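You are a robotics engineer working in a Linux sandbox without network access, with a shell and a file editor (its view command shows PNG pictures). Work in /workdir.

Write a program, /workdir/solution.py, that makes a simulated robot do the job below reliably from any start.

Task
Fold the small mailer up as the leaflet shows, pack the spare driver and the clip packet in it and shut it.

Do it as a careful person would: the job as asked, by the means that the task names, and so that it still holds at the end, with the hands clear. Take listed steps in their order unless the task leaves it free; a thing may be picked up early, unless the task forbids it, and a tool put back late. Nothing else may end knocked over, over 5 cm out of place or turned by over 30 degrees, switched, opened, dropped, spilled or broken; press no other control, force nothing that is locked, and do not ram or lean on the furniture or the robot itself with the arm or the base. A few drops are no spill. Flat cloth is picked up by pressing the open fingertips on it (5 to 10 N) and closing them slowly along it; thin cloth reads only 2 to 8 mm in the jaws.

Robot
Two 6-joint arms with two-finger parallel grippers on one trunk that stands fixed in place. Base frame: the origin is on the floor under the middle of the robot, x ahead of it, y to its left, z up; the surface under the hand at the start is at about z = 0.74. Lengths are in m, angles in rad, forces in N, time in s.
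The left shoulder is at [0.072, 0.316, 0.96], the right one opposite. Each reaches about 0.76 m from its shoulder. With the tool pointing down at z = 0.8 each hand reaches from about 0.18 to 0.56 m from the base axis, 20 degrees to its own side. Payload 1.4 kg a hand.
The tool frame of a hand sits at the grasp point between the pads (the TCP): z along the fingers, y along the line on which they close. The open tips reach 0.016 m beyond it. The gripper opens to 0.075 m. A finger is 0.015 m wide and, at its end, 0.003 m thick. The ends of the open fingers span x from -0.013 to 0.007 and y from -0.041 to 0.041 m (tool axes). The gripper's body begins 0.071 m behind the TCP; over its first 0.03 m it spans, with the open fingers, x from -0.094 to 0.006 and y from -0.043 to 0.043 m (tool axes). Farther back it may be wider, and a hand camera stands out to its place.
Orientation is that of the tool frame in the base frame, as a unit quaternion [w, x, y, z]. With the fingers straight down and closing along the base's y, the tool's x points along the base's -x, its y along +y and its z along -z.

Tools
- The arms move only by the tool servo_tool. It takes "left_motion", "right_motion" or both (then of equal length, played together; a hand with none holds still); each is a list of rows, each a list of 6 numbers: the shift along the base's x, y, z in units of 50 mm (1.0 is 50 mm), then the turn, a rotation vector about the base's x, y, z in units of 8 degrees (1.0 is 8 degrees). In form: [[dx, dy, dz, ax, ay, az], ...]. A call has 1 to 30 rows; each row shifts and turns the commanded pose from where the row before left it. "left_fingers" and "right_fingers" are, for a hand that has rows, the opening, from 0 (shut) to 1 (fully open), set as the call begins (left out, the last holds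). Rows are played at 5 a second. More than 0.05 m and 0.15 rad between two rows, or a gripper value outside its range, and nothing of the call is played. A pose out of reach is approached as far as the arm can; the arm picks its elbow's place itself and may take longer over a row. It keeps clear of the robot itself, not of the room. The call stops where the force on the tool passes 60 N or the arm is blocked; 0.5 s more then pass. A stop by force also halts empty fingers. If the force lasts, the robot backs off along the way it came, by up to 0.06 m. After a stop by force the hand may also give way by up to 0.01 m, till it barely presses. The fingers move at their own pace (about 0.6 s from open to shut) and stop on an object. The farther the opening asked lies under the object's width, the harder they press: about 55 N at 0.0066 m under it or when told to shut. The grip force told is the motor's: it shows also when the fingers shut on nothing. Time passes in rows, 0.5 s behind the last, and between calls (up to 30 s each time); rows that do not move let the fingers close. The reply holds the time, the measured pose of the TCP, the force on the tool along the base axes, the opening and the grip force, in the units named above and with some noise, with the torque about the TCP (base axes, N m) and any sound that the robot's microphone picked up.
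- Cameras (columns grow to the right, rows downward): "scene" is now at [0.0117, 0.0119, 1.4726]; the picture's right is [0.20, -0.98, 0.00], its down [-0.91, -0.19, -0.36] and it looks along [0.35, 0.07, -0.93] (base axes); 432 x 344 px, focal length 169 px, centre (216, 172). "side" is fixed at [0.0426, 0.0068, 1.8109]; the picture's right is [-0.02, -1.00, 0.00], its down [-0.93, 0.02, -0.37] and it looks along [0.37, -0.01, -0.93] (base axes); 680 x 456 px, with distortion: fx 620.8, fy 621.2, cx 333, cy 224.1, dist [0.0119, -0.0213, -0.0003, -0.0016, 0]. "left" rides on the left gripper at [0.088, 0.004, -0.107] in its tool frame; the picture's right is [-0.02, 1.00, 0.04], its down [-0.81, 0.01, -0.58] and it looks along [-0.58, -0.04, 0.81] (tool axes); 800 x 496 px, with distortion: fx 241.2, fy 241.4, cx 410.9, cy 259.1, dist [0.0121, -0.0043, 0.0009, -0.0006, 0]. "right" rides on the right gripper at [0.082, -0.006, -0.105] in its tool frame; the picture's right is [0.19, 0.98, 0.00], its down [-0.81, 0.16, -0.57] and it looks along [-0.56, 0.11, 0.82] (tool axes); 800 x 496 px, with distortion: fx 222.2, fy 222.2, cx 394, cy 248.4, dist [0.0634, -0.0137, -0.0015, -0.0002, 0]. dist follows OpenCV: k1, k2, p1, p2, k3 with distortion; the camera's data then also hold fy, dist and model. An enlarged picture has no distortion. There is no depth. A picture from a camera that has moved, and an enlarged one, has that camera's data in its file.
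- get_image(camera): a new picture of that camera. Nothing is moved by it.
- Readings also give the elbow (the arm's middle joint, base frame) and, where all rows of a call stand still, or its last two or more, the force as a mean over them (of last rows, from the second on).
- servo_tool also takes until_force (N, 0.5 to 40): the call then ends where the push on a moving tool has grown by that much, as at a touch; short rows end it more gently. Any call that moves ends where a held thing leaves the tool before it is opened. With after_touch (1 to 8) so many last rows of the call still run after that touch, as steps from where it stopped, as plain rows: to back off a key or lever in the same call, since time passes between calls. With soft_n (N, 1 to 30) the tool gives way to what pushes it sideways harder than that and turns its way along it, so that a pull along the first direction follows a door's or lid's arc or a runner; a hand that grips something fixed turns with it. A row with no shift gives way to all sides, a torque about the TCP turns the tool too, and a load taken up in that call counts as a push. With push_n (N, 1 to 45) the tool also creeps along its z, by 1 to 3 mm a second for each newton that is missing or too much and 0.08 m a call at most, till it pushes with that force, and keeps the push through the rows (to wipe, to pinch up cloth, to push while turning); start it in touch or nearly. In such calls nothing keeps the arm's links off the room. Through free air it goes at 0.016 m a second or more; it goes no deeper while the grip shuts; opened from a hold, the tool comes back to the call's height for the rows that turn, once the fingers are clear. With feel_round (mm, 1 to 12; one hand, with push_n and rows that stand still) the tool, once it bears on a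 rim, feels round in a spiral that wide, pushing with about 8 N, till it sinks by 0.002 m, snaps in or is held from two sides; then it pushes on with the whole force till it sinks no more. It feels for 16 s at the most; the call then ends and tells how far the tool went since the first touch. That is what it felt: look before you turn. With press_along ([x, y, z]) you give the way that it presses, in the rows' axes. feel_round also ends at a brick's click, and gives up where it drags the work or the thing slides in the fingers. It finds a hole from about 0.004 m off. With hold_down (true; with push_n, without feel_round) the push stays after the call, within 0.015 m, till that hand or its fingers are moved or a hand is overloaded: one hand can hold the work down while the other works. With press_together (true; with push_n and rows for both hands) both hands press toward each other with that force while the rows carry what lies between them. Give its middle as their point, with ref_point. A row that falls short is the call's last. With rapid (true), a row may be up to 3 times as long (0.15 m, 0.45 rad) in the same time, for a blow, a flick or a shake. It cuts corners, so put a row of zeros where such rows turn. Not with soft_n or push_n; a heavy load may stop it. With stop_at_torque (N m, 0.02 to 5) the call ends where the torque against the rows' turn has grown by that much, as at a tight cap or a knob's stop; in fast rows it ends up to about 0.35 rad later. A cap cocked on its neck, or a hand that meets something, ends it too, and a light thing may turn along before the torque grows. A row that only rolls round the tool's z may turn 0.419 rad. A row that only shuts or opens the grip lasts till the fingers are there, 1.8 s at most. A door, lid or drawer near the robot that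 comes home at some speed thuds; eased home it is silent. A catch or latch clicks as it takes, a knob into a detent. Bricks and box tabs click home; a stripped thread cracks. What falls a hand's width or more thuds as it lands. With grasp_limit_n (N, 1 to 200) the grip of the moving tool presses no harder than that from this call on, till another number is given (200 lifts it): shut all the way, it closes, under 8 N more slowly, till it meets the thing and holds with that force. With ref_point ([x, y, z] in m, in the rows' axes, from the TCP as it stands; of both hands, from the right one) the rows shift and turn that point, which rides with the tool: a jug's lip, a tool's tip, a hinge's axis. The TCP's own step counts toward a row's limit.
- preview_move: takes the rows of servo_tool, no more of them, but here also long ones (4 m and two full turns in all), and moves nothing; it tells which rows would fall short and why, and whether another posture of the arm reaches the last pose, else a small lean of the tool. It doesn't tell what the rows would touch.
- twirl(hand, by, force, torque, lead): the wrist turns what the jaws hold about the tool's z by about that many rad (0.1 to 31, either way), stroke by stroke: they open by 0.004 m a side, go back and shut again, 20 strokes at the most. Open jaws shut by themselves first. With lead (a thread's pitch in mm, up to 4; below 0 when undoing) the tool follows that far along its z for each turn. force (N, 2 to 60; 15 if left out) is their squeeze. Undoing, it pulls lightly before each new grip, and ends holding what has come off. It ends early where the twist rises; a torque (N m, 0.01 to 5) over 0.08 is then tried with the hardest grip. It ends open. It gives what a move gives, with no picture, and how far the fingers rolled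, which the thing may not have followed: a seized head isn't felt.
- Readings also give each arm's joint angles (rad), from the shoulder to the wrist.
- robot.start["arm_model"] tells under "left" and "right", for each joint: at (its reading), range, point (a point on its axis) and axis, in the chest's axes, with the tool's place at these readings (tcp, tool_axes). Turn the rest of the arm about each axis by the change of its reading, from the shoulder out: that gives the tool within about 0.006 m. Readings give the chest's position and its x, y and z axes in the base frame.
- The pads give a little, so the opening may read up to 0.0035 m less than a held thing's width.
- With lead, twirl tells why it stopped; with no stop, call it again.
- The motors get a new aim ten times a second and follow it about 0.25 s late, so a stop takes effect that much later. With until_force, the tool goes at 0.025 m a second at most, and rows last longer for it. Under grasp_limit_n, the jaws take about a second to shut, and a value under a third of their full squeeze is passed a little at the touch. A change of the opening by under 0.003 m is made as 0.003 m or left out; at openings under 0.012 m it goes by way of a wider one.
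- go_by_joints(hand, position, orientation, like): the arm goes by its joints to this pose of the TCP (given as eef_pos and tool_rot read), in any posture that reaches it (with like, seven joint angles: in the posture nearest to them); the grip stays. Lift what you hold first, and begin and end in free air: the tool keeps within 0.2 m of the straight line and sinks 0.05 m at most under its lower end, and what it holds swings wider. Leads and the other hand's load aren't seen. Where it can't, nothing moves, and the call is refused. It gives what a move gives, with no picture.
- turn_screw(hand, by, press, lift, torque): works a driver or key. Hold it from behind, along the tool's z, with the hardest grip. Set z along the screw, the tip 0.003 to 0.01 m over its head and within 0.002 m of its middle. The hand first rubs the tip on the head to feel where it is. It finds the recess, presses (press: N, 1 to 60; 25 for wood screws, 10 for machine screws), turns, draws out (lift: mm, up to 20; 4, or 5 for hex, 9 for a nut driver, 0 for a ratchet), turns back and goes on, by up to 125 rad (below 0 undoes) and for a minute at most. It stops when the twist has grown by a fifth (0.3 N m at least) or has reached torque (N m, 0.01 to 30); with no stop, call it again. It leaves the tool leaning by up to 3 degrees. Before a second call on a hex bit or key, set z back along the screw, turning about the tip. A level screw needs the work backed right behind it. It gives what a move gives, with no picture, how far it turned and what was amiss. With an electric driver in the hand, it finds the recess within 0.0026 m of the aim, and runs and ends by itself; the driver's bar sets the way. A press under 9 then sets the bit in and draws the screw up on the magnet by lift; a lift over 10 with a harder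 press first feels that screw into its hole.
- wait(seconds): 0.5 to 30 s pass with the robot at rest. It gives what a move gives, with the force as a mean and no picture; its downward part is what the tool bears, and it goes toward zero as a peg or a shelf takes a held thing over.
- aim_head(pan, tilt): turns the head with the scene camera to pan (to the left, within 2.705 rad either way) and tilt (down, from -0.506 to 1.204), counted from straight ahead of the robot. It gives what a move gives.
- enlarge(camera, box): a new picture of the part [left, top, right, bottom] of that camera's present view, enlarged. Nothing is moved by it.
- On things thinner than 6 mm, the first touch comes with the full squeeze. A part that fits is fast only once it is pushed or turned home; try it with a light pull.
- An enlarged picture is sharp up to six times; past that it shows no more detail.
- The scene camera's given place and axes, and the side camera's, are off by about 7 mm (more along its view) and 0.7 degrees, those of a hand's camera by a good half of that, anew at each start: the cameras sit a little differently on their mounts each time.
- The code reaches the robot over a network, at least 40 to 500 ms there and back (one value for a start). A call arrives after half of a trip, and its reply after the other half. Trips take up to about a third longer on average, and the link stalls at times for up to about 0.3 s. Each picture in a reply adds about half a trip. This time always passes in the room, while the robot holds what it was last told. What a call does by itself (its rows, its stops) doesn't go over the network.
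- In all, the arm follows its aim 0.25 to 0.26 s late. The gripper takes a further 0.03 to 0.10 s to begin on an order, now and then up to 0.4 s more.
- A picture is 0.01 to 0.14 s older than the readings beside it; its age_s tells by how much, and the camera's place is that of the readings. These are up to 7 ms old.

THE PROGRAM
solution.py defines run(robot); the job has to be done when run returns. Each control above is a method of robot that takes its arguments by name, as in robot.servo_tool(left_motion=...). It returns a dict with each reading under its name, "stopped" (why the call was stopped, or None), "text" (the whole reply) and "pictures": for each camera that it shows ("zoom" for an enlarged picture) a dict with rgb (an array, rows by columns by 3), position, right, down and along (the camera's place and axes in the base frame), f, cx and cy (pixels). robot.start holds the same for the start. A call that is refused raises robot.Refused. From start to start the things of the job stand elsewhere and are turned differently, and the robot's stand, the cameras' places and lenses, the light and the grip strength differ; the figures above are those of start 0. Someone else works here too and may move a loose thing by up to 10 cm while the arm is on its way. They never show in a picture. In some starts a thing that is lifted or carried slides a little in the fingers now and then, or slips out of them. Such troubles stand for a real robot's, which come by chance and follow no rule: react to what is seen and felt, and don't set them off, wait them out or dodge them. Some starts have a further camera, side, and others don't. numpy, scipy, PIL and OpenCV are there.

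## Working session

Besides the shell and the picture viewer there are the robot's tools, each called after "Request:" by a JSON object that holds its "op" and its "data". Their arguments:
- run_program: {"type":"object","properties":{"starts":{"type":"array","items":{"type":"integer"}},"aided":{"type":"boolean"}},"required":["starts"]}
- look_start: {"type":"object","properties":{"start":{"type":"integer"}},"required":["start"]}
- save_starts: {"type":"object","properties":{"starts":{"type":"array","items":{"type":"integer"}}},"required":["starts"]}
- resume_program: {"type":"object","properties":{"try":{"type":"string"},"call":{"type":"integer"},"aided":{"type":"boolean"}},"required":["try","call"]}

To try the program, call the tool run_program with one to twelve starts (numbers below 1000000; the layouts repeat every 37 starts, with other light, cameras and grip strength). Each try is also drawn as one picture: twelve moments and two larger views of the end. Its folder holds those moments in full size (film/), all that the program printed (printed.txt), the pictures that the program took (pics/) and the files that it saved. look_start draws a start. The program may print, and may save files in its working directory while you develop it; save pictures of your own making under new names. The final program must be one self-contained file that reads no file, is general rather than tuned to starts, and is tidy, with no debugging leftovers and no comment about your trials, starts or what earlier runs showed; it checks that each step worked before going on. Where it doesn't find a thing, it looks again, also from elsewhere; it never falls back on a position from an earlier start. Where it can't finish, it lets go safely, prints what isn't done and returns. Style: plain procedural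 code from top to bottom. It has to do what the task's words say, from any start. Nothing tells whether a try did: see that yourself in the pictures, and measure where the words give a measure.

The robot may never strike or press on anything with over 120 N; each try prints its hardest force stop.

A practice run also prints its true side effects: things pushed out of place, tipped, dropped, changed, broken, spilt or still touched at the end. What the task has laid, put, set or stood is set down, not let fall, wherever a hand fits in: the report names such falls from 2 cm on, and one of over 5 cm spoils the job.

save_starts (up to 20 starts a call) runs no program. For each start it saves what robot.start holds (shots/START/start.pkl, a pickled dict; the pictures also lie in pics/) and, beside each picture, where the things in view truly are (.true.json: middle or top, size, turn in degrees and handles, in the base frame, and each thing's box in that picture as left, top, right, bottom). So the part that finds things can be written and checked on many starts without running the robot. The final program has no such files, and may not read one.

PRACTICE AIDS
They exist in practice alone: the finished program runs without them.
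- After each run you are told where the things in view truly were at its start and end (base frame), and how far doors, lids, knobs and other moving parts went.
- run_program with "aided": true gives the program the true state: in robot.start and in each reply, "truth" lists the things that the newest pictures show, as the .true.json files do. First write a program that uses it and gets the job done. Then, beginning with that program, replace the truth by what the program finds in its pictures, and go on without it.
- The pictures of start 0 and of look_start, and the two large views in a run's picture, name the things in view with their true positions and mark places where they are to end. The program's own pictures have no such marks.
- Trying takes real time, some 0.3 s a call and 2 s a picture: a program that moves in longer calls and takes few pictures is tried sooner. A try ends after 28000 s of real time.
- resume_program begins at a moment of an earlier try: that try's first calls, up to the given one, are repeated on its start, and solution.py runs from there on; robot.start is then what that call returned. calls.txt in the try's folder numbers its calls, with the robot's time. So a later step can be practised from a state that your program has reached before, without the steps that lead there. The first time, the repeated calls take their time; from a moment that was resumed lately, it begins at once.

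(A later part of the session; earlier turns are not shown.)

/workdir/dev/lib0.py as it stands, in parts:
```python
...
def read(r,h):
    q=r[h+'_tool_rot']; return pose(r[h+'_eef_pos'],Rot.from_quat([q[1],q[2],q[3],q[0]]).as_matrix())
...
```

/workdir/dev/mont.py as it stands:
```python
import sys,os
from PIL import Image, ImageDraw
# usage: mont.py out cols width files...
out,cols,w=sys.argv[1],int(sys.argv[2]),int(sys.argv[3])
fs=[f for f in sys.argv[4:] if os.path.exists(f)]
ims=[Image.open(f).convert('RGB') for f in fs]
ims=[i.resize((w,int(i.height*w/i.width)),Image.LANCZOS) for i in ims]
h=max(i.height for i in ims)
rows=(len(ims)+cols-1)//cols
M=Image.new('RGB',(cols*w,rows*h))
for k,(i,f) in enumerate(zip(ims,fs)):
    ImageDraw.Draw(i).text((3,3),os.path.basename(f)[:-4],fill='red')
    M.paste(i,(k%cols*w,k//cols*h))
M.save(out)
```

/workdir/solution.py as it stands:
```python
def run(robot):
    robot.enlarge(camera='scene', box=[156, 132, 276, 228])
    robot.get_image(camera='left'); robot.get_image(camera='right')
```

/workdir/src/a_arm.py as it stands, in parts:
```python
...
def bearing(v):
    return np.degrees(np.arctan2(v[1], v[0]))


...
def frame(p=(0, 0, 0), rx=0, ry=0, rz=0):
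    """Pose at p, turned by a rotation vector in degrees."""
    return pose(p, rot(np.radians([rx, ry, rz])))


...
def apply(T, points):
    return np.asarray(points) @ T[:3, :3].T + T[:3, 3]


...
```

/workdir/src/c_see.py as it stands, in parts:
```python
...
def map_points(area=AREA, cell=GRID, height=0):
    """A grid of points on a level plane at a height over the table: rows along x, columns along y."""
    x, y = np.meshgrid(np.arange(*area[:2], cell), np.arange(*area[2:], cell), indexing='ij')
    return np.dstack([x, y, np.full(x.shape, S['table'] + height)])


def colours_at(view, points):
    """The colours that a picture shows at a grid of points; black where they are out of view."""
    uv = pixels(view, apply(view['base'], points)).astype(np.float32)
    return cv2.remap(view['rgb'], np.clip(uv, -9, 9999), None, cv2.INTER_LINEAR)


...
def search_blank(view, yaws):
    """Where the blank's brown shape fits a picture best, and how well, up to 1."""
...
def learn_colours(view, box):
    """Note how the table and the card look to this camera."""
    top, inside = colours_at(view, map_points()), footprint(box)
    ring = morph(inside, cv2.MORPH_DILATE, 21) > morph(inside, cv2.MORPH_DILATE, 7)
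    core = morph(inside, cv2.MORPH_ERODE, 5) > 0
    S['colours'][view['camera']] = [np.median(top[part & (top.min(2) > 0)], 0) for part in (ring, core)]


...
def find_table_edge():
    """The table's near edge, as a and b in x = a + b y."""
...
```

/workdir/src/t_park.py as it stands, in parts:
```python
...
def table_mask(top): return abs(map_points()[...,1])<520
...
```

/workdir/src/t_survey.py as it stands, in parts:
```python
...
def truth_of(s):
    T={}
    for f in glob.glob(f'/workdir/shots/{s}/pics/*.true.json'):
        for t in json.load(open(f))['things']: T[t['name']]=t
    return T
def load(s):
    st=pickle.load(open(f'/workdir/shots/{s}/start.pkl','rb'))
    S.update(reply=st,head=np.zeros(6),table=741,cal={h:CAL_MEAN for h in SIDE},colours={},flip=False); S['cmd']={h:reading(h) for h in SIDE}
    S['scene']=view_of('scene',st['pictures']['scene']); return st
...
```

```bash
cd /workdir && cat src/x_dev.py src/mk.py dev/s.sh; cat src/t_dry.py
```

```text
# ================================================================ development aids
import sys, time, pickle, base64, zlib, traceback
np.set_printoptions(precision=1, suppress=True, linewidth=250)
D = dict(n=0, A={}, shown={}, stage=0, G=None, things={}, looks=[], jaws={L: 75, R: 75})
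DRY = globals().get('DRY', False)
def log(*a):
    with open('log.txt', 'a') as f: print(*a, file=f)
TN = {'front wall': 'front', 'back wall': 'back', 'lid': 'lid', 'tuck flap': 'tuck'}
for w in SIDE:
    TN.update({f'{w} {a}': f'{w} {b}' for a, b in (('front ear',) * 2, ('back ear',) * 2, ('outer wall', 'outer'), ('wall top', 'top'), ('inner wall', 'inner'), ('lid wing', 'wing'))})
def short(k): return k.replace('left ', 'L').replace('right ', 'R').replace('front ear', 'fe').replace('back ear', 'be')
def eat(r):
    if 'truth' not in r: return
    t = {x['name'].replace('small mailer ', '').replace('small ', ''): x for x in r['truth']}
    D['things'].update(t); D['A'].update({TN[k]: x['now'] for k, x in t.items() if 'now' in x})
    if 'mailer' not in t: return
    m = t['mailer']; P = [(0, 0)]; Q = [m['centre'][:2]]; D['tilt'] = m['tilt']
    for k, v in t.items():
        if 'pivot' in v and (PANELS[TN[k]][0] == 'floor' or any(TN.get(j) == PANELS[TN[k]][0] for j in t)) and TN[k][-4:] not in ('wing', 'tuck'):
            P.append(apply(panel_pose(TN[k], D['A']), np.add([*PANELS[TN[k]][1], 0], [0, 81 * ('back ear' in k) - 81 * ('front ear' in k), 0]))[:2] / 1000); Q.append(v['pivot'][:2])
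    P = np.array(P) @ [1, 1j]; Q = np.array(Q) @ [1, 1j]
    z = np.sum((Q - Q.mean()) * np.conj(P - P.mean())) + .003 * np.exp(1j * np.radians(m['yaw'])); z /= abs(z); c = (Q.mean() - z * P.mean()) * 1000
    D['B'] = frame([c.real, c.imag, D.setdefault('tz', m['centre'][2] * 1000)], rz=np.degrees(np.angle(z)))
def box_error():
    E = inv(S['box']) @ (D['B'] if D['G'] is None else D['G'] @ D['B'])
    return np.r_[E[:2, 3], bearing(E[:, 0])]
def ints(v): return '(' + ' '.join('%.0f' % x for x in v) + ')'
_call = call
def call(name, **args):
    try: r = _call(name, **args)
    except S['robot'].Refused as e:
        log('! REFUSED', name, str(e)[:200]); raise
    D['n'] += 1; eat(r)
    for l in r['text'].split('\n'):
        if name not in ('enlarge', 'get_image') and not l.startswith(('left_', 'right_', 'chest', 'head', 'clock', 'taken', 'stops so', 'left joints allow', 'right joints allow')): log('! TEXT', D['n'], caller(), l[:140])
    return r
def caller():
    f = sys._getframe(1)
    while f.f_code.co_name in ('call', 'play', 'go', 'act', 'act_both', 'push_flap', 'carry', 'check'): f = f.f_back
    return f'{f.f_code.co_name}+{f.f_lineno - f.f_code.co_firstlineno}'
_go = go
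def go(paths, jaws=None, **k):
    D['jaws'].update(jaws or {})
    if DRY: check(paths)
    try: _go(paths, jaws, **k)
    finally:
        if 'box' in S and not DRY:
            out = []
            for h, p in paths.items():
                w = np.reshape(p, (-1, 4, 6))[-1]; Bi = inv(S['box']); at_ = apply(Bi @ hand_pose(h) @ inv(w[:, :4]), w[:3, 5])
                out.append(f"{h[0]}{ints(at_)}e{ints(at_ - apply(Bi, w[:3, 5]))}F{ints(np.array(S['reply'].get(h + '_mean force', S['reply'][h + '_force'])) @ S['box'][:3, :3])}g{gap(h):.1f}")
            if 'B' in D:
                e = box_error()
                if abs(e).max() > 1.5 or D['tilt']: out.append('box' + ints([*e, D['tilt']]))
                ch = {k: v for k, v in D['A'].items() if abs(v - D['shown'].get(k, 0)) > 1.5}; D['shown'].update(ch)
                out += [f'{short(k)}={v:.0f}' for k, v in ch.items()]
            log('.', D['n'], caller(), *out)
_perform = perform
def perform(step):
    D['before'] = dict(S['folds']); D['step'] = step.__name__
    def wrapped():
        try: step()
        except (InterruptedError, S['robot'].Refused) as e:
            log('! CUT', D['n'], step.__name__, str(e)[:100]); raise
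    log('>', D['n'], step.__name__, 'flip' * bool(S['flip']), S.get('try') or ''); _perform(wrapped)
_look = globals().get('look')
def look():
    if DRY: return
    rec = dict(n=D['n'], step=D['step'], S=pickle.loads(pickle.dumps({k: S[k] for k in ('box', 'folds', 'changed', 'colours', 'table', 'edge', 'flip')})))
    D['views'] = []; t = time.time()
    if USE_TRUTH:
        close_up(apply(S['box'], np.concatenate([apply(panel_pose(n, S['folds']), np.c_[p[3], 0 * p[3][:, 0]]) for n, p in PANELS.items()])), 40); photo(L); photo(R)
        S['box'] = D['G'] @ D['B']; S['folds'].update(D['A']); S['changed'] = []
    else: _look()
    rec['views'] = [dict(v, rgb=None) for v in D['views']]
    msg = ['=', D['n'], D['step'], 'moved' + ints(np.r_[(inv(rec['S']['box']) @ S['box'])[:2, 3], bearing((inv(rec['S']['box']) @ S['box'])[:, 0])])]
    if 'B' in D:
        rec.update(A=dict(D['A']), B=D['G'] @ D['B'], tilt=D['tilt'])
        if abs(box_error()).max() > 1 or D['tilt']: msg += ['err', box_error(), 'tilt', D['tilt']]
    for k, v in S['folds'].items():
        tv = D['A'].get(k, v)
        if abs(v - D['before'][k]) > 3 or abs(tv - v) > 4: msg.append(f'{short(k)}={v:.0f}' + (f'/{tv:.0f}' if abs(tv - v) > 2 else ''))
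    log(*msg); D['looks'].append(rec); pickle.dump(D['looks'], open('looks.pkl', 'wb'))
_view_of = view_of
def view_of(camera, picture):
    v = _view_of(camera, picture); v['sum'] = int(picture['rgb'].sum(dtype=np.int64)); D.setdefault('views', []).append(v); D['views'] = D['views'][-6:]; return v
_spot = spot_item
def spot_item(name, view, area):
    ok = _spot(name, view, area); t = D['things'].get(name)
    D.setdefault('spots', []).append(dict(name=name, view=dict(view, rgb=None), area=area, truth=t, S={k: S[k] for k in ('colours', 'table')})); pickle.dump(D['spots'], open('spots.pkl', 'wb'))
    if ok: log('- item', D['n'], name, view['camera'], ints([*S['items'][name][:2, 3], bearing(S['items'][name][:, 0])]), t and 'err' + ints([*(S['items'][name][:2, 3] - 1000 * np.array(t['centre'][:2])), (bearing(S['items'][name][:, 0]) - t['yaw'] + 90) % 180 - 90, t['tilt']]))
    return ok
_drag = drag
def drag(shift, turn):
    log('- drag from', ints([*apply(S['box'], MIDDLE)[:2], bearing(S['box'][:, 0])]), 'by', ints([*shift[:2], turn])); _drag(shift, turn)
_calibrate = calibrate
def calibrate(sightings):
    t = time.time(); _calibrate(sightings); D['G'] = None
    log('- cal', D['n'], ''.join(s['camera'][0] for s in sightings), [len(v) for v in S['tips'].values()], '%.0fs' % (time.time() - t), *(['err', box_error(), 'z %.1f' % (S['table'] - D['tz'])] if 'B' in D else []))
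    if 'B' in D and len(S['rounds']) > 1: D['G'] = S['box'] @ inv(D['B'])
def staged(f):
    def g(*a):
        D['stage'] += 1
        if D['stage'] < D.get('from', 0): return
        if D['stage'] > STOP: raise SystemExit
        if not DRY:
            st = {k: v for k, v in S.items() if k not in ('robot', 'reply', 'tips')}; st['scene'] = dict(S['scene'], rgb=S['scene']['rgb'][..., :0])
            pickle.dump((st, {k: v for k, v in D.items() if k not in ('looks', 'views', 'spots')}), open(f"stage{D['stage']}.pkl", 'wb'))
        log('# stage', D['stage'], 'call', D['n'], 't=%.0f' % S['reply']['clock']); f(*a)
    return g
work_through, pack_box = staged(work_through), staged(pack_box)
_run = run
def run(robot):
    t = time.time()
    try:
        if RESUME:
            st, d = pickle.loads(zlib.decompress(base64.b64decode(RESUME))); S.update(st, robot=robot, reply=robot.start); D.update(d); D['from'] = D['stage']; D['stage'] = 0
            call('wait', seconds=.5)
            fold_box(); pack_box(); shut_box()
        else:
            eat(robot.start); _run(robot)
    except SystemExit: pass
    except Exception: log('! ' + traceback.format_exc()[-700:])
    log('# end', D['n'], 't=%.0f' % S['reply']['clock'], 'real %.0f' % (time.time() - t), 'cpu %.0f' % time.process_time())
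# usage: mk.py [truth] [stop=N] [resume=RUN:STAGE] | final
import sys,glob,base64,zlib,pickle
a=dict((x.split('=')+[1])[:2] for x in sys.argv[1:])
s=''.join(open(f).read() for f in sorted(glob.glob('/workdir/src/[a-g]_*.py')))
if 'final' not in a:
    res=None
    if 'resume' in a:
        r,k=a['resume'].split(':'); d=glob.glob('/workdir/runs/%03d_*'%int(r))[0]; b=open(f'{d}/stage{k}.pkl','rb').read()
        res=base64.b64encode(zlib.compress(b)).decode(); print(d,'call',pickle.loads(b)[1]['n'])
    s+=open('/workdir/src/x_dev.py').read()+f"USE_TRUTH={'truth' in a}\nSTOP={a.get('stop',99)}\nRESUME={res!r}\n"
    if 'extra' in a: s+=open(f"/workdir/src/{a['extra']}.py").read()
open('/workdir/solution.py','w').write(s); compile(s,'s','exec')
# s.sh RUN START [FROM TO]: summary, or the moves between two calls
cd /workdir; f=runs/$(printf %03d $1)_start$2/log.txt
if [ -z "$3" ]; then grep -v '^[.>]\|stops so far\|let_go+' $f | grep -v "${X:-zzz}" | cut -c1-${W:-150}; else awk -v a=$3 -v b=$4 '{n=($2+0>0)?$2:$3} n+0>=a&&n+0<=b' $f | sed 's/^\. //' | cut -c1-${W:-150}; fi
# dry run of the folds: python3 t_dry.py edge_a yaw
import sys,os; os.chdir('/tmp'); DRY=True
exec(open('/workdir/solution.py').read())
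def log(*a): pass
def balls(h,T,gap,rail=38):
    q=joints(h,T); _,P,A=chain(h,q); g=gap/2
    B=[(0,s*(g+1),10,6) for s in (-1,1)]+[(-6,s*(g+3),-8,11) for s in (-1,1)]+[(x,s*(g+7),-30,12) for s in (-1,1) for x in (-5,-28)]+[(x,s*(g+10),-55,16) for s in (-1,1) for x in (-10,-35,-60)]
    B=np.array(B+[(x,y,-85,24) for x in (-15,-44,-73) for y in (-rail,0,rail)]+[(-44,0,z,32) for z in (-110,-135,-166)]+[(20,0,-110,16),(50,0,-115,16),(85,0,-115,18)])
    return np.r_[apply(T,B[:,:3]),[P[4]-35*A[4],P[4]-68*A[4],P[3],(P[3]+P[4])/2]+[P[3]+(P[2]-P[3])*t for t in (.2,.4,.6,.8,1)]],np.r_[B[:,3],35,36,40,35,[35]*4,45]
def pdist(Q,O):
    d=np.roll(O,-1,0)-O; v=Q[:,None,:2]-O; t=np.clip((v*d).sum(2)/(d*d).sum(1),0,1)
    cr=d[:,0]*v[...,1]-d[:,1]*v[...,0]; inside=(cr>=0).all(1)|(cr<=0).all(1)
    return np.hypot(norm(v-t[...,None]*d,axis=2).min(1)*~inside,Q[:,2])-1.5
FP=np.array([(x,y,17.5-t) for t in np.arange(0,72,3.) for x in (6,-t*.46,-6-.93*t) for y in (0,np.interp(t,[0,28,70],[2.5,7,24]))])
def clearance(h,W,g,A):
    Bi=inv(S['box']); C,r=balls(h,W,g,26); F=apply(Bi@W,np.r_[(FP+[0,g/2,0]),(FP+[0,g/2,0])*[1,-1,1]])
    X=np.r_[F,apply(Bi,C[14:])]; r=np.r_[np.zeros(len(F)),r[14:]]; out=[((X[:,2]-r).min()+8,'table')]
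    low=apply(S['box'],X)[X[:,2]-r<24]
    if len(low): ZONE.append((abs(low[:,1]).max(),low[:,0].max()-working_place(0)[0,3],D['step']))
    for k,p in PANELS.items():
        T=panel_pose(k,A)
        if T[2,2]<.999 or abs(T[2,3])>1: out.append(((pdist(apply(inv(T),X),p[3])-r).min(),k))
    return min(out)
def arm_gap(P):
    (A,a),(B,b)=[balls(h,P[h],D['jaws'][h]) for h in SIDE]; return (norm(A[:,None]-B,axis=2)-a[:,None]-b).min()
NOM={}; ZONE=[]
def check(paths):
    who_=caller(); W={h:np.reshape(p,(-1,4,6)) for h,p in paths.items()}; bad={}
    def note(k,v,lim):
        if v<min(lim,bad.get(k,1e9)): bad[k]=round(v)
    for i in range(max(map(len,W.values()))):
        now={h:w[min(i,len(w)-1)] for h,w in W.items()}
        for h,w in now.items():
            C=command(h,w); note('REACH '+h,100*min(margin(h,C),margin(h,w)),2); c,r=balls(h,C,D['jaws'][h]); note('LEAD',-norm(C[:3,3]-w[:3,3]),-125)
            note('BODY '+h,(np.hypot(np.maximum(c[:,0]-150,0),np.maximum(c[:,2]-850,0))-r).min(),20); note('CMD',arm_gap({**NOM,h:C}),-5)
        for t in (.2,.4,.6,.8,1):
            P={h:pose(NOM[h][:3,3]*(1-t)+t*w[:3,3],rot(t*rotvec(w[:3,:3]@NOM[h][:3,:3].T))@NOM[h][:3,:3]) for h,w in now.items()}
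            note('ARMS',arm_gap({**NOM,**P}),0)
            for h in P:
                after=who_.startswith(('stand_by','ease_off')); d,k=clearance(h,P[h],D['jaws'][h],S['folds'] if after else D['before'])
                if after or who_.startswith(('approach','hold_down','pack','put_down','grip_lid','carry_m')): note(f'HIT {h} {k}',d,-2.5)
        NOM.update({h:w[:,:4] for h,w in now.items()})
    if bad: print(D['step'],who_,bad)
class Fake:
    Refused=KeyError
    def __getattr__(s,n):
        def f(**k):
            r={'text':'clock','stopped':None,'clock':0}
            for h in SIDE:
                T=S['cmd'][h]; r[h+'_eef_pos']=T[:3,3]/1000; r[h+'_tool_rot']=np.roll(Rotation.from_matrix(T[:3,:3]).as_quat(),1); r[h+'_finger_gap']=max(D['jaws'][h],3)/1000
            return r
        return f
S.update(robot=Fake(),clicks=0,flip=False,table=741,cal=dict.fromkeys(SIDE,CAL_MEAN),trims=dict.fromkeys(SIDE,0),items={},folds=dict.fromkeys(PANELS,0),changed=[],edge=(float(sys.argv[1]),0))
S['box']=working_place(float(sys.argv[2])); NOM.update({h:at([330,340*s,911],125*s)[:,:4] for h,s in SIDE.items()}); S['cmd']=dict(NOM); wait(1); STOP=99
fold_box()
def take(h,name,grip):
    NOM[h]=S['cmd'][h]=raised(S['items'][name]@grip,30)[:,:4]; D['jaws'][h]=SIZES[name][1]; wait(1)
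for n,y in ((DRIVER,370),(PACKET,-370)): S['items'][n]=frame([420,y,741],rz=90); perform(lambda:pack(n))
shut_box(); print(D['n'],max(ZONE),max(ZONE,key=lambda z:z[1]))
```

```bash
cd /workdir && grep -n "fold_back_wall" runs/069_start1/log.txt | head -3; grep -n "hold_down\|ease_off\|overfold\|fold_back_wall\|stand_by" runs/069_start1/log.txt | awk -F: '$1>100' | sed -n 1,200p | cut -c1-170 | tail -42
```

```text
123:> 157 fold_back_wall  
129:. 163 fold_back_wall+10 l(40 149 42)e(-0 1 -0)F(-3 -0 2)g0.0
130:. 164 fold_back_wall+11 l(41 8 43)e(1 -4 6)F(1 1 4)g0.0 back=135
106:. 137 stand_by+3 l(-76 420 170)e(-1 -0 -0)F(2 -0 -0)g75.0 r(-78 -259 169)e(-0 1 -1)F(-1 1 1)g75.0 box(-0 2 -0 0)
110:. 142 hold_down+3 r(60 6 9)e(-0 0 2)F(3 0 -0)g0.0
111:. 143 hold_down+4 r(59 8 1)e(-1 -2 -1)F(-4 -1 4)g0.0
112:. 144 hold_down+5 r(62 8 1)e(2 -2 -1)F(1 0 19)g0.0
118:. 151 ease_off+2 r(59 8 1)e(-1 -2 -1)F(1 -1 2)g0.0
119:. 152 ease_off+3 r(57 -8 32)e(-3 1 -3)F(-3 -0 -0)g0.0
120:. 153 ease_off+4 r(57 -48 77)e(-3 -0 -4)F(0 -0 -1)g0.0
121:. 154 stand_by+3 l(-77 419 170)e(-1 1 -0)F(3 0 -0)g75.0 r(-77 -260 169)e(1 2 -1)F(3 1 1)g74.6
123:> 157 fold_back_wall  
125:. 159 hold_down+3 r(55 -106 8)e(0 -1 2)F(-3 1 2)g0.0
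126:. 160 hold_down+4 r(56 -102 2)e(1 -2 0)F(2 -0 2)g0.0
127:. 161 hold_down+5 r(58 -102 2)e(3 -2 -0)F(2 -1 22)g0.0
129:. 163 fold_back_wall+10 l(40 149 42)e(-0 1 -0)F(-3 -0 2)g0.0
130:. 164 fold_back_wall+11 l(41 8 43)e(1 -4 6)F(1 1 4)g0.0 back=135
131:. 165 overfold+7 l(41 7 42)e(1 -4 6)F(-3 4 5)g0.0 Lbe=-2 Rbe=-2
132:. 166 overfold+7 l(41 6 41)e(1 -5 6)F(-2 4 6)g0.0 Lbe=-5 back=138 Rbe=-5
133:. 167 overfold+7 l(41 5 39)e(1 -5 5)F(-1 4 7)g0.0 Lbe=-8 back=140 Rbe=-8
134:. 168 overfold+7 l(41 3 37)e(1 -6 4)F(-2 5 9)g0.0 Lbe=-13 back=143 Rbe=-13
135:. 169 overfold+7 l(42 2 37)e(2 -5 6)F(-2 5 10)g0.0 Lbe=-19 back=145 Rbe=-19
136:. 170 overfold+7 l(42 0 35)e(2 -6 5)F(-3 7 12)g0.0 Lbe=-25 back=147 Rbe=-25
137:. 172 overfold+9 l(41 106 71)e(1 0 -3)F(2 -1 -1)g0.0 Lbe=-15 back=89 Rbe=-15
138:. 173 ease_off+2 r(56 -104 2)e(1 -4 0)F(2 -1 1)g0.0
139:. 174 ease_off+3 r(50 -121 28)e(-5 3 -2)F(4 -0 -2)g0.0 box(-6 -18 1 7)
140:. 175 ease_off+4 r(52 -168 65)e(-3 3 -2)F(-0 1 -1)g0.0 box(-3 -65 1 14)
141:. 176 fold_back_wall+14 l(19 200 118)e(-1 -0 -2)F(2 -0 -1)g0.0 box(-3 -66 1 14) Louter=3 back=87
142:. 177 stand_by+3 l(-73 417 171)e(3 -1 1)F(1 -1 1)g74.8 r(-78 -262 169)e(-1 0 -1)F(-1 -0 -0)g74.5 box(-17 -81 3 0) Louter=1 back=84
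143:= 180 fold_back_wall moved(-17 -81 3) back=84 Lbe=-15 Rbe=-15
158:. 194 stand_by+3 l(-34 501 170)e(-0 -0 -0)F(-1 0 -1)g74.8 r(-69 -178 170)e(0 -0 0)F(1 1 0)g74.8 box(-1 -2 -1 0)
170:. 205 stand_by+3 l(-41 505 171)e(-3 2 1)F(-1 0 -0)g75.0 r(-67 -176 172)e(-0 0 2)F(0 0 0)g74.8
182:. 216 stand_by+3 l(-41 504 172)e(-3 2 2)F(-1 -0 -0)g75.0 r(-67 -177 171)e(-0 -0 1)F(-0 0 0)g74.8
194:. 227 stand_by+3 l(-39 505 172)e(-0 2 2)F(-5 -1 -1)g74.8 r(-67 -178 171)e(-0 -1 1)F(-1 -1 -0)g74.8
206:. 238 stand_by+3 l(-39 503 172)e(-1 -0 2)F(-2 0 -0)g75.0 r(-66 -177 172)e(0 -1 2)F(0 0 0)g74.8
```

```bash
cd /workdir && cat dev/peek.py; ls runs/070_start1; tail -3 runs/070_start1/calls.txt | cut -c1-200
cat > solution.py <<'EOF'
def run(robot):
    def show(tag, r):
        m=[x for x in r['truth'] if x['name']=='small mailer']
        print(tag, r['right_finger_gap'], [(x['centre'],x['tilt']) for x in m])
    for g in (0, .05, .11, .25):
        r=robot.servo_tool(right_motion=[[0]*6]*5, right_fingers=g); show(g, r)
EOF
```

```text
def run(robot):
    robot.enlarge(camera='scene', box=[156, 132, 276, 228])
    robot.get_image(camera='left'); robot.get_image(camera='right')
calls.txt
film
film.png
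pics
printed.txt
solution.py
176 371.1 s enlarge
177 371.7 s get_image
178 372.4 s get_image
```

Request:
{"op": "resume_program", "data": {"try": "069_start1", "call": 175, "aided": true}}

```text
start 1: the program ran to its end; ended at 379 s after 4 calls; force stops 0; side effects: none; picture: runs/071_start1/film.png
truly, at the start (base frame, m): small mailer middle [0.487, -0.094, 0.75], turned 32.0 degrees; spare driver middle [0.335, 0.222, 0.758], turned 110.0 degrees; small mailer inside top [0.485, -0.091, 0.751], turned 32.0 degrees; clip packet middle [0.334, -0.402, 0.756], turned -163.0 degrees; small mailer left lid wing middle [0.32, -0.009, 0.75], turned to 0.0 degrees (shut 90.0, open 0.0); small mailer left inner wall middle [0.332, -0.189, 0.75], turned to -0.0 degrees (shut 90.0, open 0.0); small mailer tuck flap middle [0.364, 0.106, 0.75], turned to -0.0 degrees (shut 90.0, open 0.0); small mailer left back ear middle [0.354, -0.083, 0.75], turned to 0.0 degrees (shut 90.0, open 0.0); small mailer lid middle [0.404, 0.042, 0.75], turned to -0.0 degrees (shut 90.0, open 0.0); small mailer left wall top middle [0.359, -0.173, 0.75], turned to -0.0 degrees (shut 90.0, open 0.0); small mailer left outer wall middle [0.387, -0.156, 0.75], turned to -0.0 degrees (shut 90.0, open 0.0); small mailer back wall middle [0.445, -0.025, 0.75], turned to -0.0 degrees (shut 90.0, open 0.0); small mailer left front ear middle [0.437, -0.218, 0.75], turned to -0.0 degrees (shut 90.0, open 0.0); small mailer right lid wing middle [0.487, 0.093, 0.75], turned to 0.0 degrees (shut 90.0, open 0.0); small mailer right back ear middle [0.537, 0.029, 0.75], turned to 0.0 degrees (shut 90.0, open 0.0); small mailer front wall middle [0.529, -0.163, 0.75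], turned to 0.0 degrees (shut 90.0, open 0.0)
truly, at the end (base frame, m): small mailer middle [0.401, -0.137, 0.75], turned 4.0 degrees; spare driver middle [0.333, 0.383, 0.758], turned 90.0 degrees; small mailer inside top [0.401, -0.133, 0.752], turned 4.0 degrees; clip packet middle [0.334, -0.402, 0.756], turned -163.0 degrees; small mailer front wall middle [0.406, -0.217, 0.75], turned to -0.1 degrees (shut 90.0, open 0.0); small mailer right front ear middle [0.513, -0.21, 0.75], turned to 0.4 degrees (shut 90.0, open 0.0); small mailer right lid wing middle [0.495, -0.069, 0.858], turned to 0.0 degrees (shut 90.0, open 0.0); small mailer lid middle [0.397, -0.075, 0.857], turned to 0.5 degrees (shut 90.0, open 0.0); small mailer right back ear middle [0.504, -0.071, 0.777], turned to -14.6 degrees (shut 90.0, open 0.0); small mailer back wall middle [0.398, -0.083, 0.779], turned to 84.2 degrees (shut 90.0, open 0.0); small mailer right outer wall middle [0.519, -0.13, 0.75], turned to 0.1 degrees (shut 90.0, open 0.0); small mailer tuck flap middle [0.398, -0.077, 0.932], turned to 18.7 degrees (shut 90.0, open 0.0); small mailer right wall top middle [0.551, -0.128, 0.75], turned to -0.1 degrees (shut 90.0, open 0.0); small mailer left front ear middle [0.299, -0.223, 0.751], turned to 1.4 degrees (shut 90.0, open 0.0); small mailer right inner wall middle [0.582, -0.126, 0.75], turned to -0.0 degrees (shut 90.0, open 0.0); small mailer left lid wing middle [0.3, -0.082, 0.858], turned to 0.3 degrees (shut 90.0, open 0.0)
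truly, parts that move: small mailer left lid wing turns from 90 (shut) to 0 (open) degrees: 0 at the start, 0 to 0.3 on the way, 0.3 at the end; small mailer left inner wall turns from 90 (shut) to 0 (open) degrees: -0 at the start, -0 to -0 on the way, -0 at the end; small mailer tuck flap turns from 90 (shut) to 0 (open) degrees: -0 at the start, -0 to 18.7 on the way, 18.7 at the end; small mailer left back ear turns from 90 (shut) to 0 (open) degrees: 0 at the start, -14.6 to 0 on the way, -14.6 at the end; small mailer lid turns from 90 (shut) to 0 (open) degrees: -0 at the start, -0 to 0.7 on the way, 0.5 at the end; small mailer left wall top turns from 90 (shut) to 0 (open) degrees: -0 at the start, -0 to -0 on the way, -0 at the end; small mailer left outer wall turns from 90 (shut) to 0 (open) degrees: -0 at the start, -0 to -0 on the way, -0 at the end; small mailer back wall turns from 90 (shut) to 0 (open) degrees: -0 at the start, -0 to 87.5 on the way, 84.2 at the end
0 0.0 [([0.406, -0.14, 0.789], 14)]
0.05 0.0041 [([0.401, -0.137, 0.75], 0)]
0.11 0.008 [([0.401, -0.137, 0.75], 0)]
0.25 0.019 [([0.401, -0.137, 0.75], 0)]
```

```bash
cd /workdir
cat src/t_park.py src/t_survey.py; ls shots | wc -l; ls dev/*.pkl dev/*.json 2>/dev/null | head
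```

```text
import glob
for f in sorted(glob.glob('/workdir/src/[a-g]_*.py')): exec(open(f).read())
src=open('/workdir/src/t_survey.py').read(); exec(src[:src.index('if __name__')])
def photo(c): return S['scene']
def table_mask(top): return abs(map_points()[...,1])<520
def take(h,name,grip): out.append(f'{h[0]} lean {np.degrees(np.arccos(-grip[2,2])):.0f}')
carry=put_down=swing_to=lambda *a:0
def go(p,*a,**k): out.append('drag%d'%len(p)); raise KeyError
for s in range(37):
    st=load(s); T=truth_of(s); out=[s]; t=time.time()
    sc,S['box']=search_blank(S['scene'],range(0,360,4)); learn_colours(S['scene'],S['box'])
    tm=table_mask; exec(open('/workdir/src/c_see.py').read().split('def table_mask')[1].split('def find_table')[0].join(['def table_mask',''])); S['edge']=find_table_edge(); table_mask=tm
    S['folds']={'back':0}; S['items']={n:frame([*(1000*np.array(T[n]['centre'][:2])),741],rz=T[n]['yaw']) for n in SIZES}
    for n in SIZES:
        if not is_parked(n):
            p=S['items'][n][:2,3]
            try: park(n); out.append(n[-6]+' %.0f'%norm(S['items'][n][:2,3]-p))
            except RuntimeError as e: out.append(f'FAIL {n} {p} {T[n]["yaw"]} {len(parking_spots(n))} {apply(S["box"],MIDDLE)} {S["edge"]}')
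    sh=turning_place()-apply(S['box'],MIDDLE)
    try: drag(sh*min(1.2,120/norm(sh)),0)
    except KeyError: pass
    print(*out,end=' | ')
import pickle,json,glob,sys,time
for f in ('a_arm','b_model','c_see'): exec(open(f'/workdir/src/{f}.py').read())
np.set_printoptions(precision=1,suppress=True,linewidth=200)
def truth_of(s):
    T={}
    for f in glob.glob(f'/workdir/shots/{s}/pics/*.true.json'):
        for t in json.load(open(f))['things']: T[t['name']]=t
    return T
def load(s):
    st=pickle.load(open(f'/workdir/shots/{s}/start.pkl','rb'))
    S.update(reply=st,head=np.zeros(6),table=741,cal={h:CAL_MEAN for h in SIDE},colours={},flip=False); S['cmd']={h:reading(h) for h in SIDE}
    S['scene']=view_of('scene',st['pictures']['scene']); return st
def close_up(p,b): return S['scene']
if __name__=='__main__':
  for s in range(37):
    st=load(s); T=truth_of(s)['small mailer']; t=time.time()
    sc,box=search_blank(S['scene'],range(0,360,4)); learn_colours(S['scene'],box)
    e=max(norm(chain(h,np.delete(st[h+'_joint angles'],2)-[0,0,0,0,np.pi/2,0])[0][:3,3]-reading(h)[:3,3]) for h in SIDE)
    print(s,'%.2f'%sc,box[:2,3]-1000*np.array(T['centre'][:2]),round((bearing(box[:,0])-T['yaw']+180)%360-180),'edge %.0f %.2f'%find_table_edge(),end=' | ' if s%2==0 else '\n')
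  print(time.time()-t)
37
dev/k1_4.pkl
```

```bash
cd /workdir && W=170 bash dev/s.sh 69 2 | head -40; W=170 bash dev/s.sh 69 7 | head -24
```

```text
- cal 23 sllllrrrr [4, 3] 1s err [ 1.3 -2.2  0.2] z 0.2
- item 27 spare driver scene (425 -485 83) err(2 1 1 0)
- item 30 clip packet scene (430 164 128) err(3 -4 0 0)
- item 34 clip packet right (433 166 128) err(6 -2 -0 0)
! CUT 38 <lambda> the jaws are empty
- item 46 spare driver scene (425 -486 82) err(2 0 0 0)
- item 48 clip packet scene (449 183 129) err(3 -3 -1 0)
- item 52 clip packet right (455 179 130) err(9 -7 -0 0)
! CUT 56 <lambda> the jaws are empty
- item 64 spare driver scene (425 -486 82) err(2 0 0 0)
- item 66 clip packet scene (462 201 139) err(3 -4 0 0)
# end 72 t=134 real 142 cpu 26
- cal 23 sllllrrrr [3, 2] 1s err [8.8 7.5 0.1] z 0.5
- item 28 spare driver scene (531 171 102) err(-11 -2 -1 0)
- item 30 clip packet scene (621 -463 69) err(-14 2 -1 0)
- item 34 spare driver left (532 172 102) err(-10 -1 -1 0)
! CUT 38 <lambda> the jaws are empty
- item 46 spare driver scene (596 192 99) err(-11 -0 -1 0)
- item 48 clip packet scene (621 -463 70) err(-14 2 -0 0)
- item 52 clip packet right (637 -464 70) err(2 1 0 0)
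- item 63 spare driver scene (595 192 100) err(-12 -0 0 0)
- item 65 clip packet scene (514 -460 61) err(-14 2 -0 0)
! CUT 67 <lambda> a pose is out of reach
- item 74 spare driver scene (595 192 100) err(-12 -0 0 0)
- item 76 clip packet scene (514 -460 60) err(-14 2 -1 0)
! CUT 78 <lambda> a pose is out of reach
- item 85 spare driver scene (596 192 100) err(-11 -0 0 0)
- item 87 clip packet scene (514 -460 60) err(-14 2 -1 0)
! CUT 89 <lambda> a pose is out of reach
- item 96 spare driver scene (596 192 100) err(-11 0 0 0)
- item 98 clip packet scene (514 -460 60) err(-14 2 -1 0)
! CUT 100 <lambda> a pose is out of reach
- item 107 spare driver scene (595 192 100) err(-12 -0 -0 0)
- item 109 clip packet scene (514 -460 61) err(-14 2 -0 0)
! CUT 111 <lambda> a pose is out of reach
- item 118 spare driver scene (596 192 100) err(-11 -0 -0 0)
```

```bash
cd /workdir && W=170 bash dev/s.sh 69 2 32 38; cat > src/t_lay.py <<'EOF'
# layouts cache: LAY[s] = (box, edge, items)
import glob,pickle,os,time
for f in sorted(glob.glob('/workdir/src/[a-g]_*.py')): exec(open(f).read())
np.set_printoptions(precision=1,suppress=True,linewidth=200)
if not os.path.exists('/workdir/src/lay.pkl'):
    src=open('/workdir/src/t_survey.py').read(); exec(src[:src.index('if __name__')]); LAY={}
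    for s in range(37):
        st=load(s); T=truth_of(s); sc,S['box']=search_blank(S['scene'],range(0,360,4)); learn_colours(S['scene'],S['box'])
        LAY[s]=(S['box'],find_table_edge(),{n:frame([*(1000*np.array(T[n]['centre'][:2])),741],rz=T[n]['yaw']) for n in SIZES})
    pickle.dump(LAY,open('/workdir/src/lay.pkl','wb'))
LAY=pickle.load(open('/workdir/src/lay.pkl','rb'))
S.update(table=741,cal={h:CAL_MEAN for h in SIDE},flip=False,folds=dict.fromkeys(PANELS,0))
def use(s): S['box'],S['edge'],it=LAY[s]; S['items']=dict(it)
EOF
cat > /tmp/a.py <<'EOF'
exec(open('/workdir/src/t_lay.py').read())
for s in range(37):
    use(s); m=apply(S['box'],MIDDLE)
    print(s,'%d,%d,%d e%d'%(m[0],m[1],bearing(S['box'][:,0]),S['edge'][0]),*['%d,%d,%d'%(*T[:2,3],bearing(T[:,0])%180) for T in S['items'].values()],end=' | ' if s%3<2 else '\n')
EOF
python3 /tmp/a.py
```

```text
33 take+3 r(-216 -302 85)e(-1 2 5)F(6 1 -0)g75.1 box(1 -2 0 0)
- item 34 clip packet right (433 166 128) err(6 -2 -0 0)
35 take+9 r(-217 -302 37)e(-0 3 3)F(-1 0 1)g75.1 box(1 -2 0 0)
36 take+10 r(-218 -302 14)e(-0 2 4)F(1 1 0)g75.1 box(1 -2 0 0)
37 take+11 r(-219 -304 9)e(-1 1 -1)F(-1 -0 -0)g0.2 box(1 -2 0 0)
38 take+12 r(-215 -303 34)e(3 2 -6)F(1 0 -1)g0.2 box(1 -2 0 0)
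! CUT 38 <lambda> the jaws are empty
0 360,156,148 e252 456,-223,101 469,362,50 | 1 460,-52,32 e224 335,222,110 334,-402,17 | 2 456,-248,-148 e268 423,-486,82 427,168,128
3 468,-55,84 e230 337,-386,39 390,242,76 | 4 436,-148,-55 e278 361,-467,97 482,179,145 | 5 488,4,-44 e258 468,259,60 382,-317,118
6 528,-8,-108 e274 401,-362,126 589,258,35 | 7 524,-71,-44 e362 542,173,103 635,-465,70 | 8 496,-120,-136 e306 463,114,4 426,-367,9
9 452,-144,-131 e224 494,174,178 290,-359,121 | 10 476,-55,-172 e222 275,-428,15 412,313,10 | 11 420,-91,-160 e226 296,189,77 537,-315,159
12 520,-135,-123 e340 507,117,4 495,-420,47 | 13 456,-148,-32 e258 572,225,125 344,-399,52 | 14 452,-124,16 e344 607,267,39 373,-358,130
15 512,-95,-12 e266 545,166,78 325,-495,108 | 16 496,76,-68 e344 463,-136,122 419,393,6 | 17 428,176,-148 e300 349,432,56 568,-57,170
18 416,-192,-127 e290 605,110,153 411,-434,168 | 19 472,-144,20 e280 360,255,179 475,-425,78 | 20 400,84,160 e290 455,470,93 531,-124,68
21 456,-32,168 e240 387,263,36 439,-353,22 | 22 344,207,-127 e214 242,450,142 574,-64,6 | 23 420,-92,-176 e206 331,207,139 406,-408,12
24 372,92,160 e248 429,-276,119 565,340,45 | 25 507,163,16 e370 545,-57,30 412,477,35 | 26 472,136,-44 e288 337,443,37 443,-210,56
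27 436,-104,59 e182 411,245,68 311,-319,124 | 28 452,-156,-127 e260 479,165,175 327,-348,104 | 29 524,-40,-96 e264 568,-335,127 356,294,81
30 388,0,-72 e226 397,271,176 438,-305,51 | 31 504,-80,-100 e276 384,377,123 483,-384,85 | 32 412,-20,-32 e204 244,314,162 496,-361,90
33 440,-151,136 e272 517,-371,40 430,157,5 | 34 428,-40,40 e262 515,268,104 361,-307,148 | 35 444,-20,108 e320 578,-269,42 379,263,67
36 488,-7,128 e188 521,315,10 635,-210,171 | 
```

```bash
cd /workdir && ls runs/069_start2/pics | head -30 | tr '\n' ' '; python3 dev/mont.py v/a.png 2 1100 $(ls runs/069_start2/pics/*scene.png | tail -1) $(ls runs/069_start25/pics/*scene.png | sed -n 4p)
```

```text
000_left.json 000_left.png 000_right.json 000_right.png 000_scene.json 000_scene.png 000_side.json 000_side.png 004_scene.json 004_scene.png 005_zoom.json 005_zoom.png 007_scene.json 007_scene.png 008_zoom.json 008_zoom.png 009_left.json 009_left.png 011_left.json 011_left.png 014_left.json 014_left.png 016_left.json 016_left.png 018_right.json 018_right.png 021_right.json 021_right.png 024_right.json 024_right.png 
```

View /workdir/v/a.png

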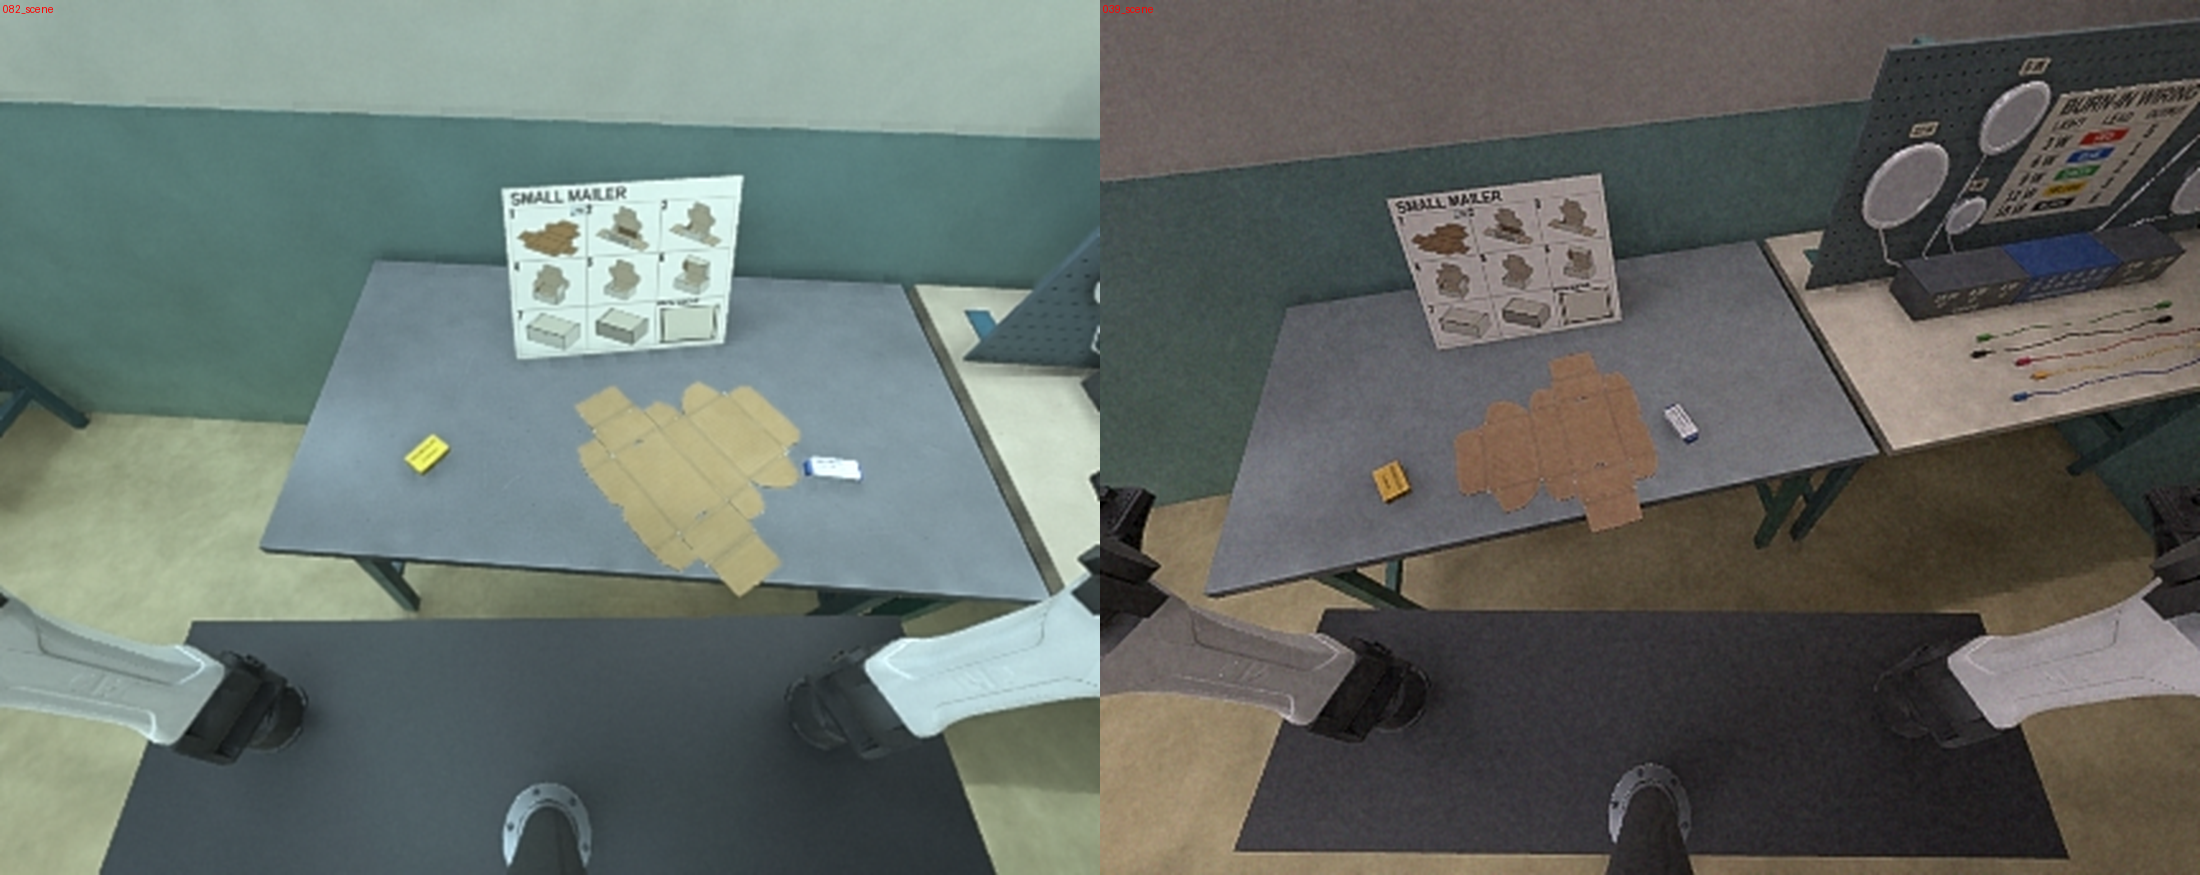

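```bash
cd /workdir && cat > /tmp/a.py <<'EOF'
import glob
for f in sorted(glob.glob('/workdir/src/[a-g]_*.py')): exec(open(f).read())
src=open('/workdir/src/t_survey.py').read(); exec(src[:src.index('if __name__')])
E={}
for s in range(37):
    st=load(s); sc,S['box']=search_blank(S['scene'],range(0,360,4)); learn_colours(S['scene'],S['box']); a,b=S['edge']=find_table_edge()
    T=frame([a,0,741],rz=-np.degrees(np.arctan(b)))
    P=apply(T,map_points((20,560,-950,950),4,-741)); m=table_mask(colours_at(S['scene'],P)).mean(0); y=np.arange(-950,950,4)
    c=np.cumsum(np.r_[0,m]); f=lambda i:(c[i+8]-c[i])-(c[i]-c[i-8])
    i=max(range(8,len(y)-308),key=lambda i:f(i)-f(i+300)); E[s]=y[i]+600
    print(s,'%d b%.2f'%(y[i]+600,b),'ends %d %d'%tuple(apply(T,[[430-a,y[i],0],[430-a,y[i]+1200,0]])[:,1]),end=' | ' if s%4<3 else '\n')
pickle.dump(E,open('/workdir/src/ends.pkl','wb'))
EOF
python3 /tmp/a.py
```

```text
0 82 b-0.16 ends -483 701 | 1 -78 b0.03 ends -683 515 | 2 -150 b0.07 ends -759 437 | 3 66 b0.17 ends -559 623
4 -158 b0.11 ends -770 422 | 5 14 b0.00 ends -586 613 | 6 -38 b0.14 ends -653 534 | 7 -114 b0.01 ends -714 485
8 -22 b0.19 ends -634 544 | 9 -34 b0.17 ends -659 523 | 10 -82 b0.10 ends -699 494 | 11 -66 b-0.06 ends -652 545
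12 -102 b0.17 ends -707 475 | 13 -74 b0.26 ends -695 465 | 14 -46 b0.13 ends -651 538 | 15 -102 b0.08 ends -712 483
16 98 b-0.12 ends -488 703 | 17 46 b-0.25 ends -505 658 | 18 -98 b0.25 ends -711 453 | 19 -74 b0.01 ends -675 524
20 62 b-0.19 ends -502 676 | 21 6 b0.04 ends -601 597 | 22 62 b-0.13 ends -505 684 | 23 -98 b0.01 ends -700 499
24 214 b-0.24 ends -332 833 | 25 154 b-0.23 ends -421 748 | 26 58 b-0.14 ends -517 671 | 27 -310 b0.01 ends -912 287
28 -42 b0.14 ends -659 529 | 29 -18 b-0.04 ends -610 588 | 30 10 b-0.13 ends -558 631 | 31 -98 b-0.08 ends -683 512
32 -34 b-0.04 ends -624 574 | 33 -70 b-0.11 ends -648 544 | 34 -62 b0.02 ends -665 534 | 35 22 b-0.08 ends -567 628
36 -6 b0.01 ends -608 591 | 
```

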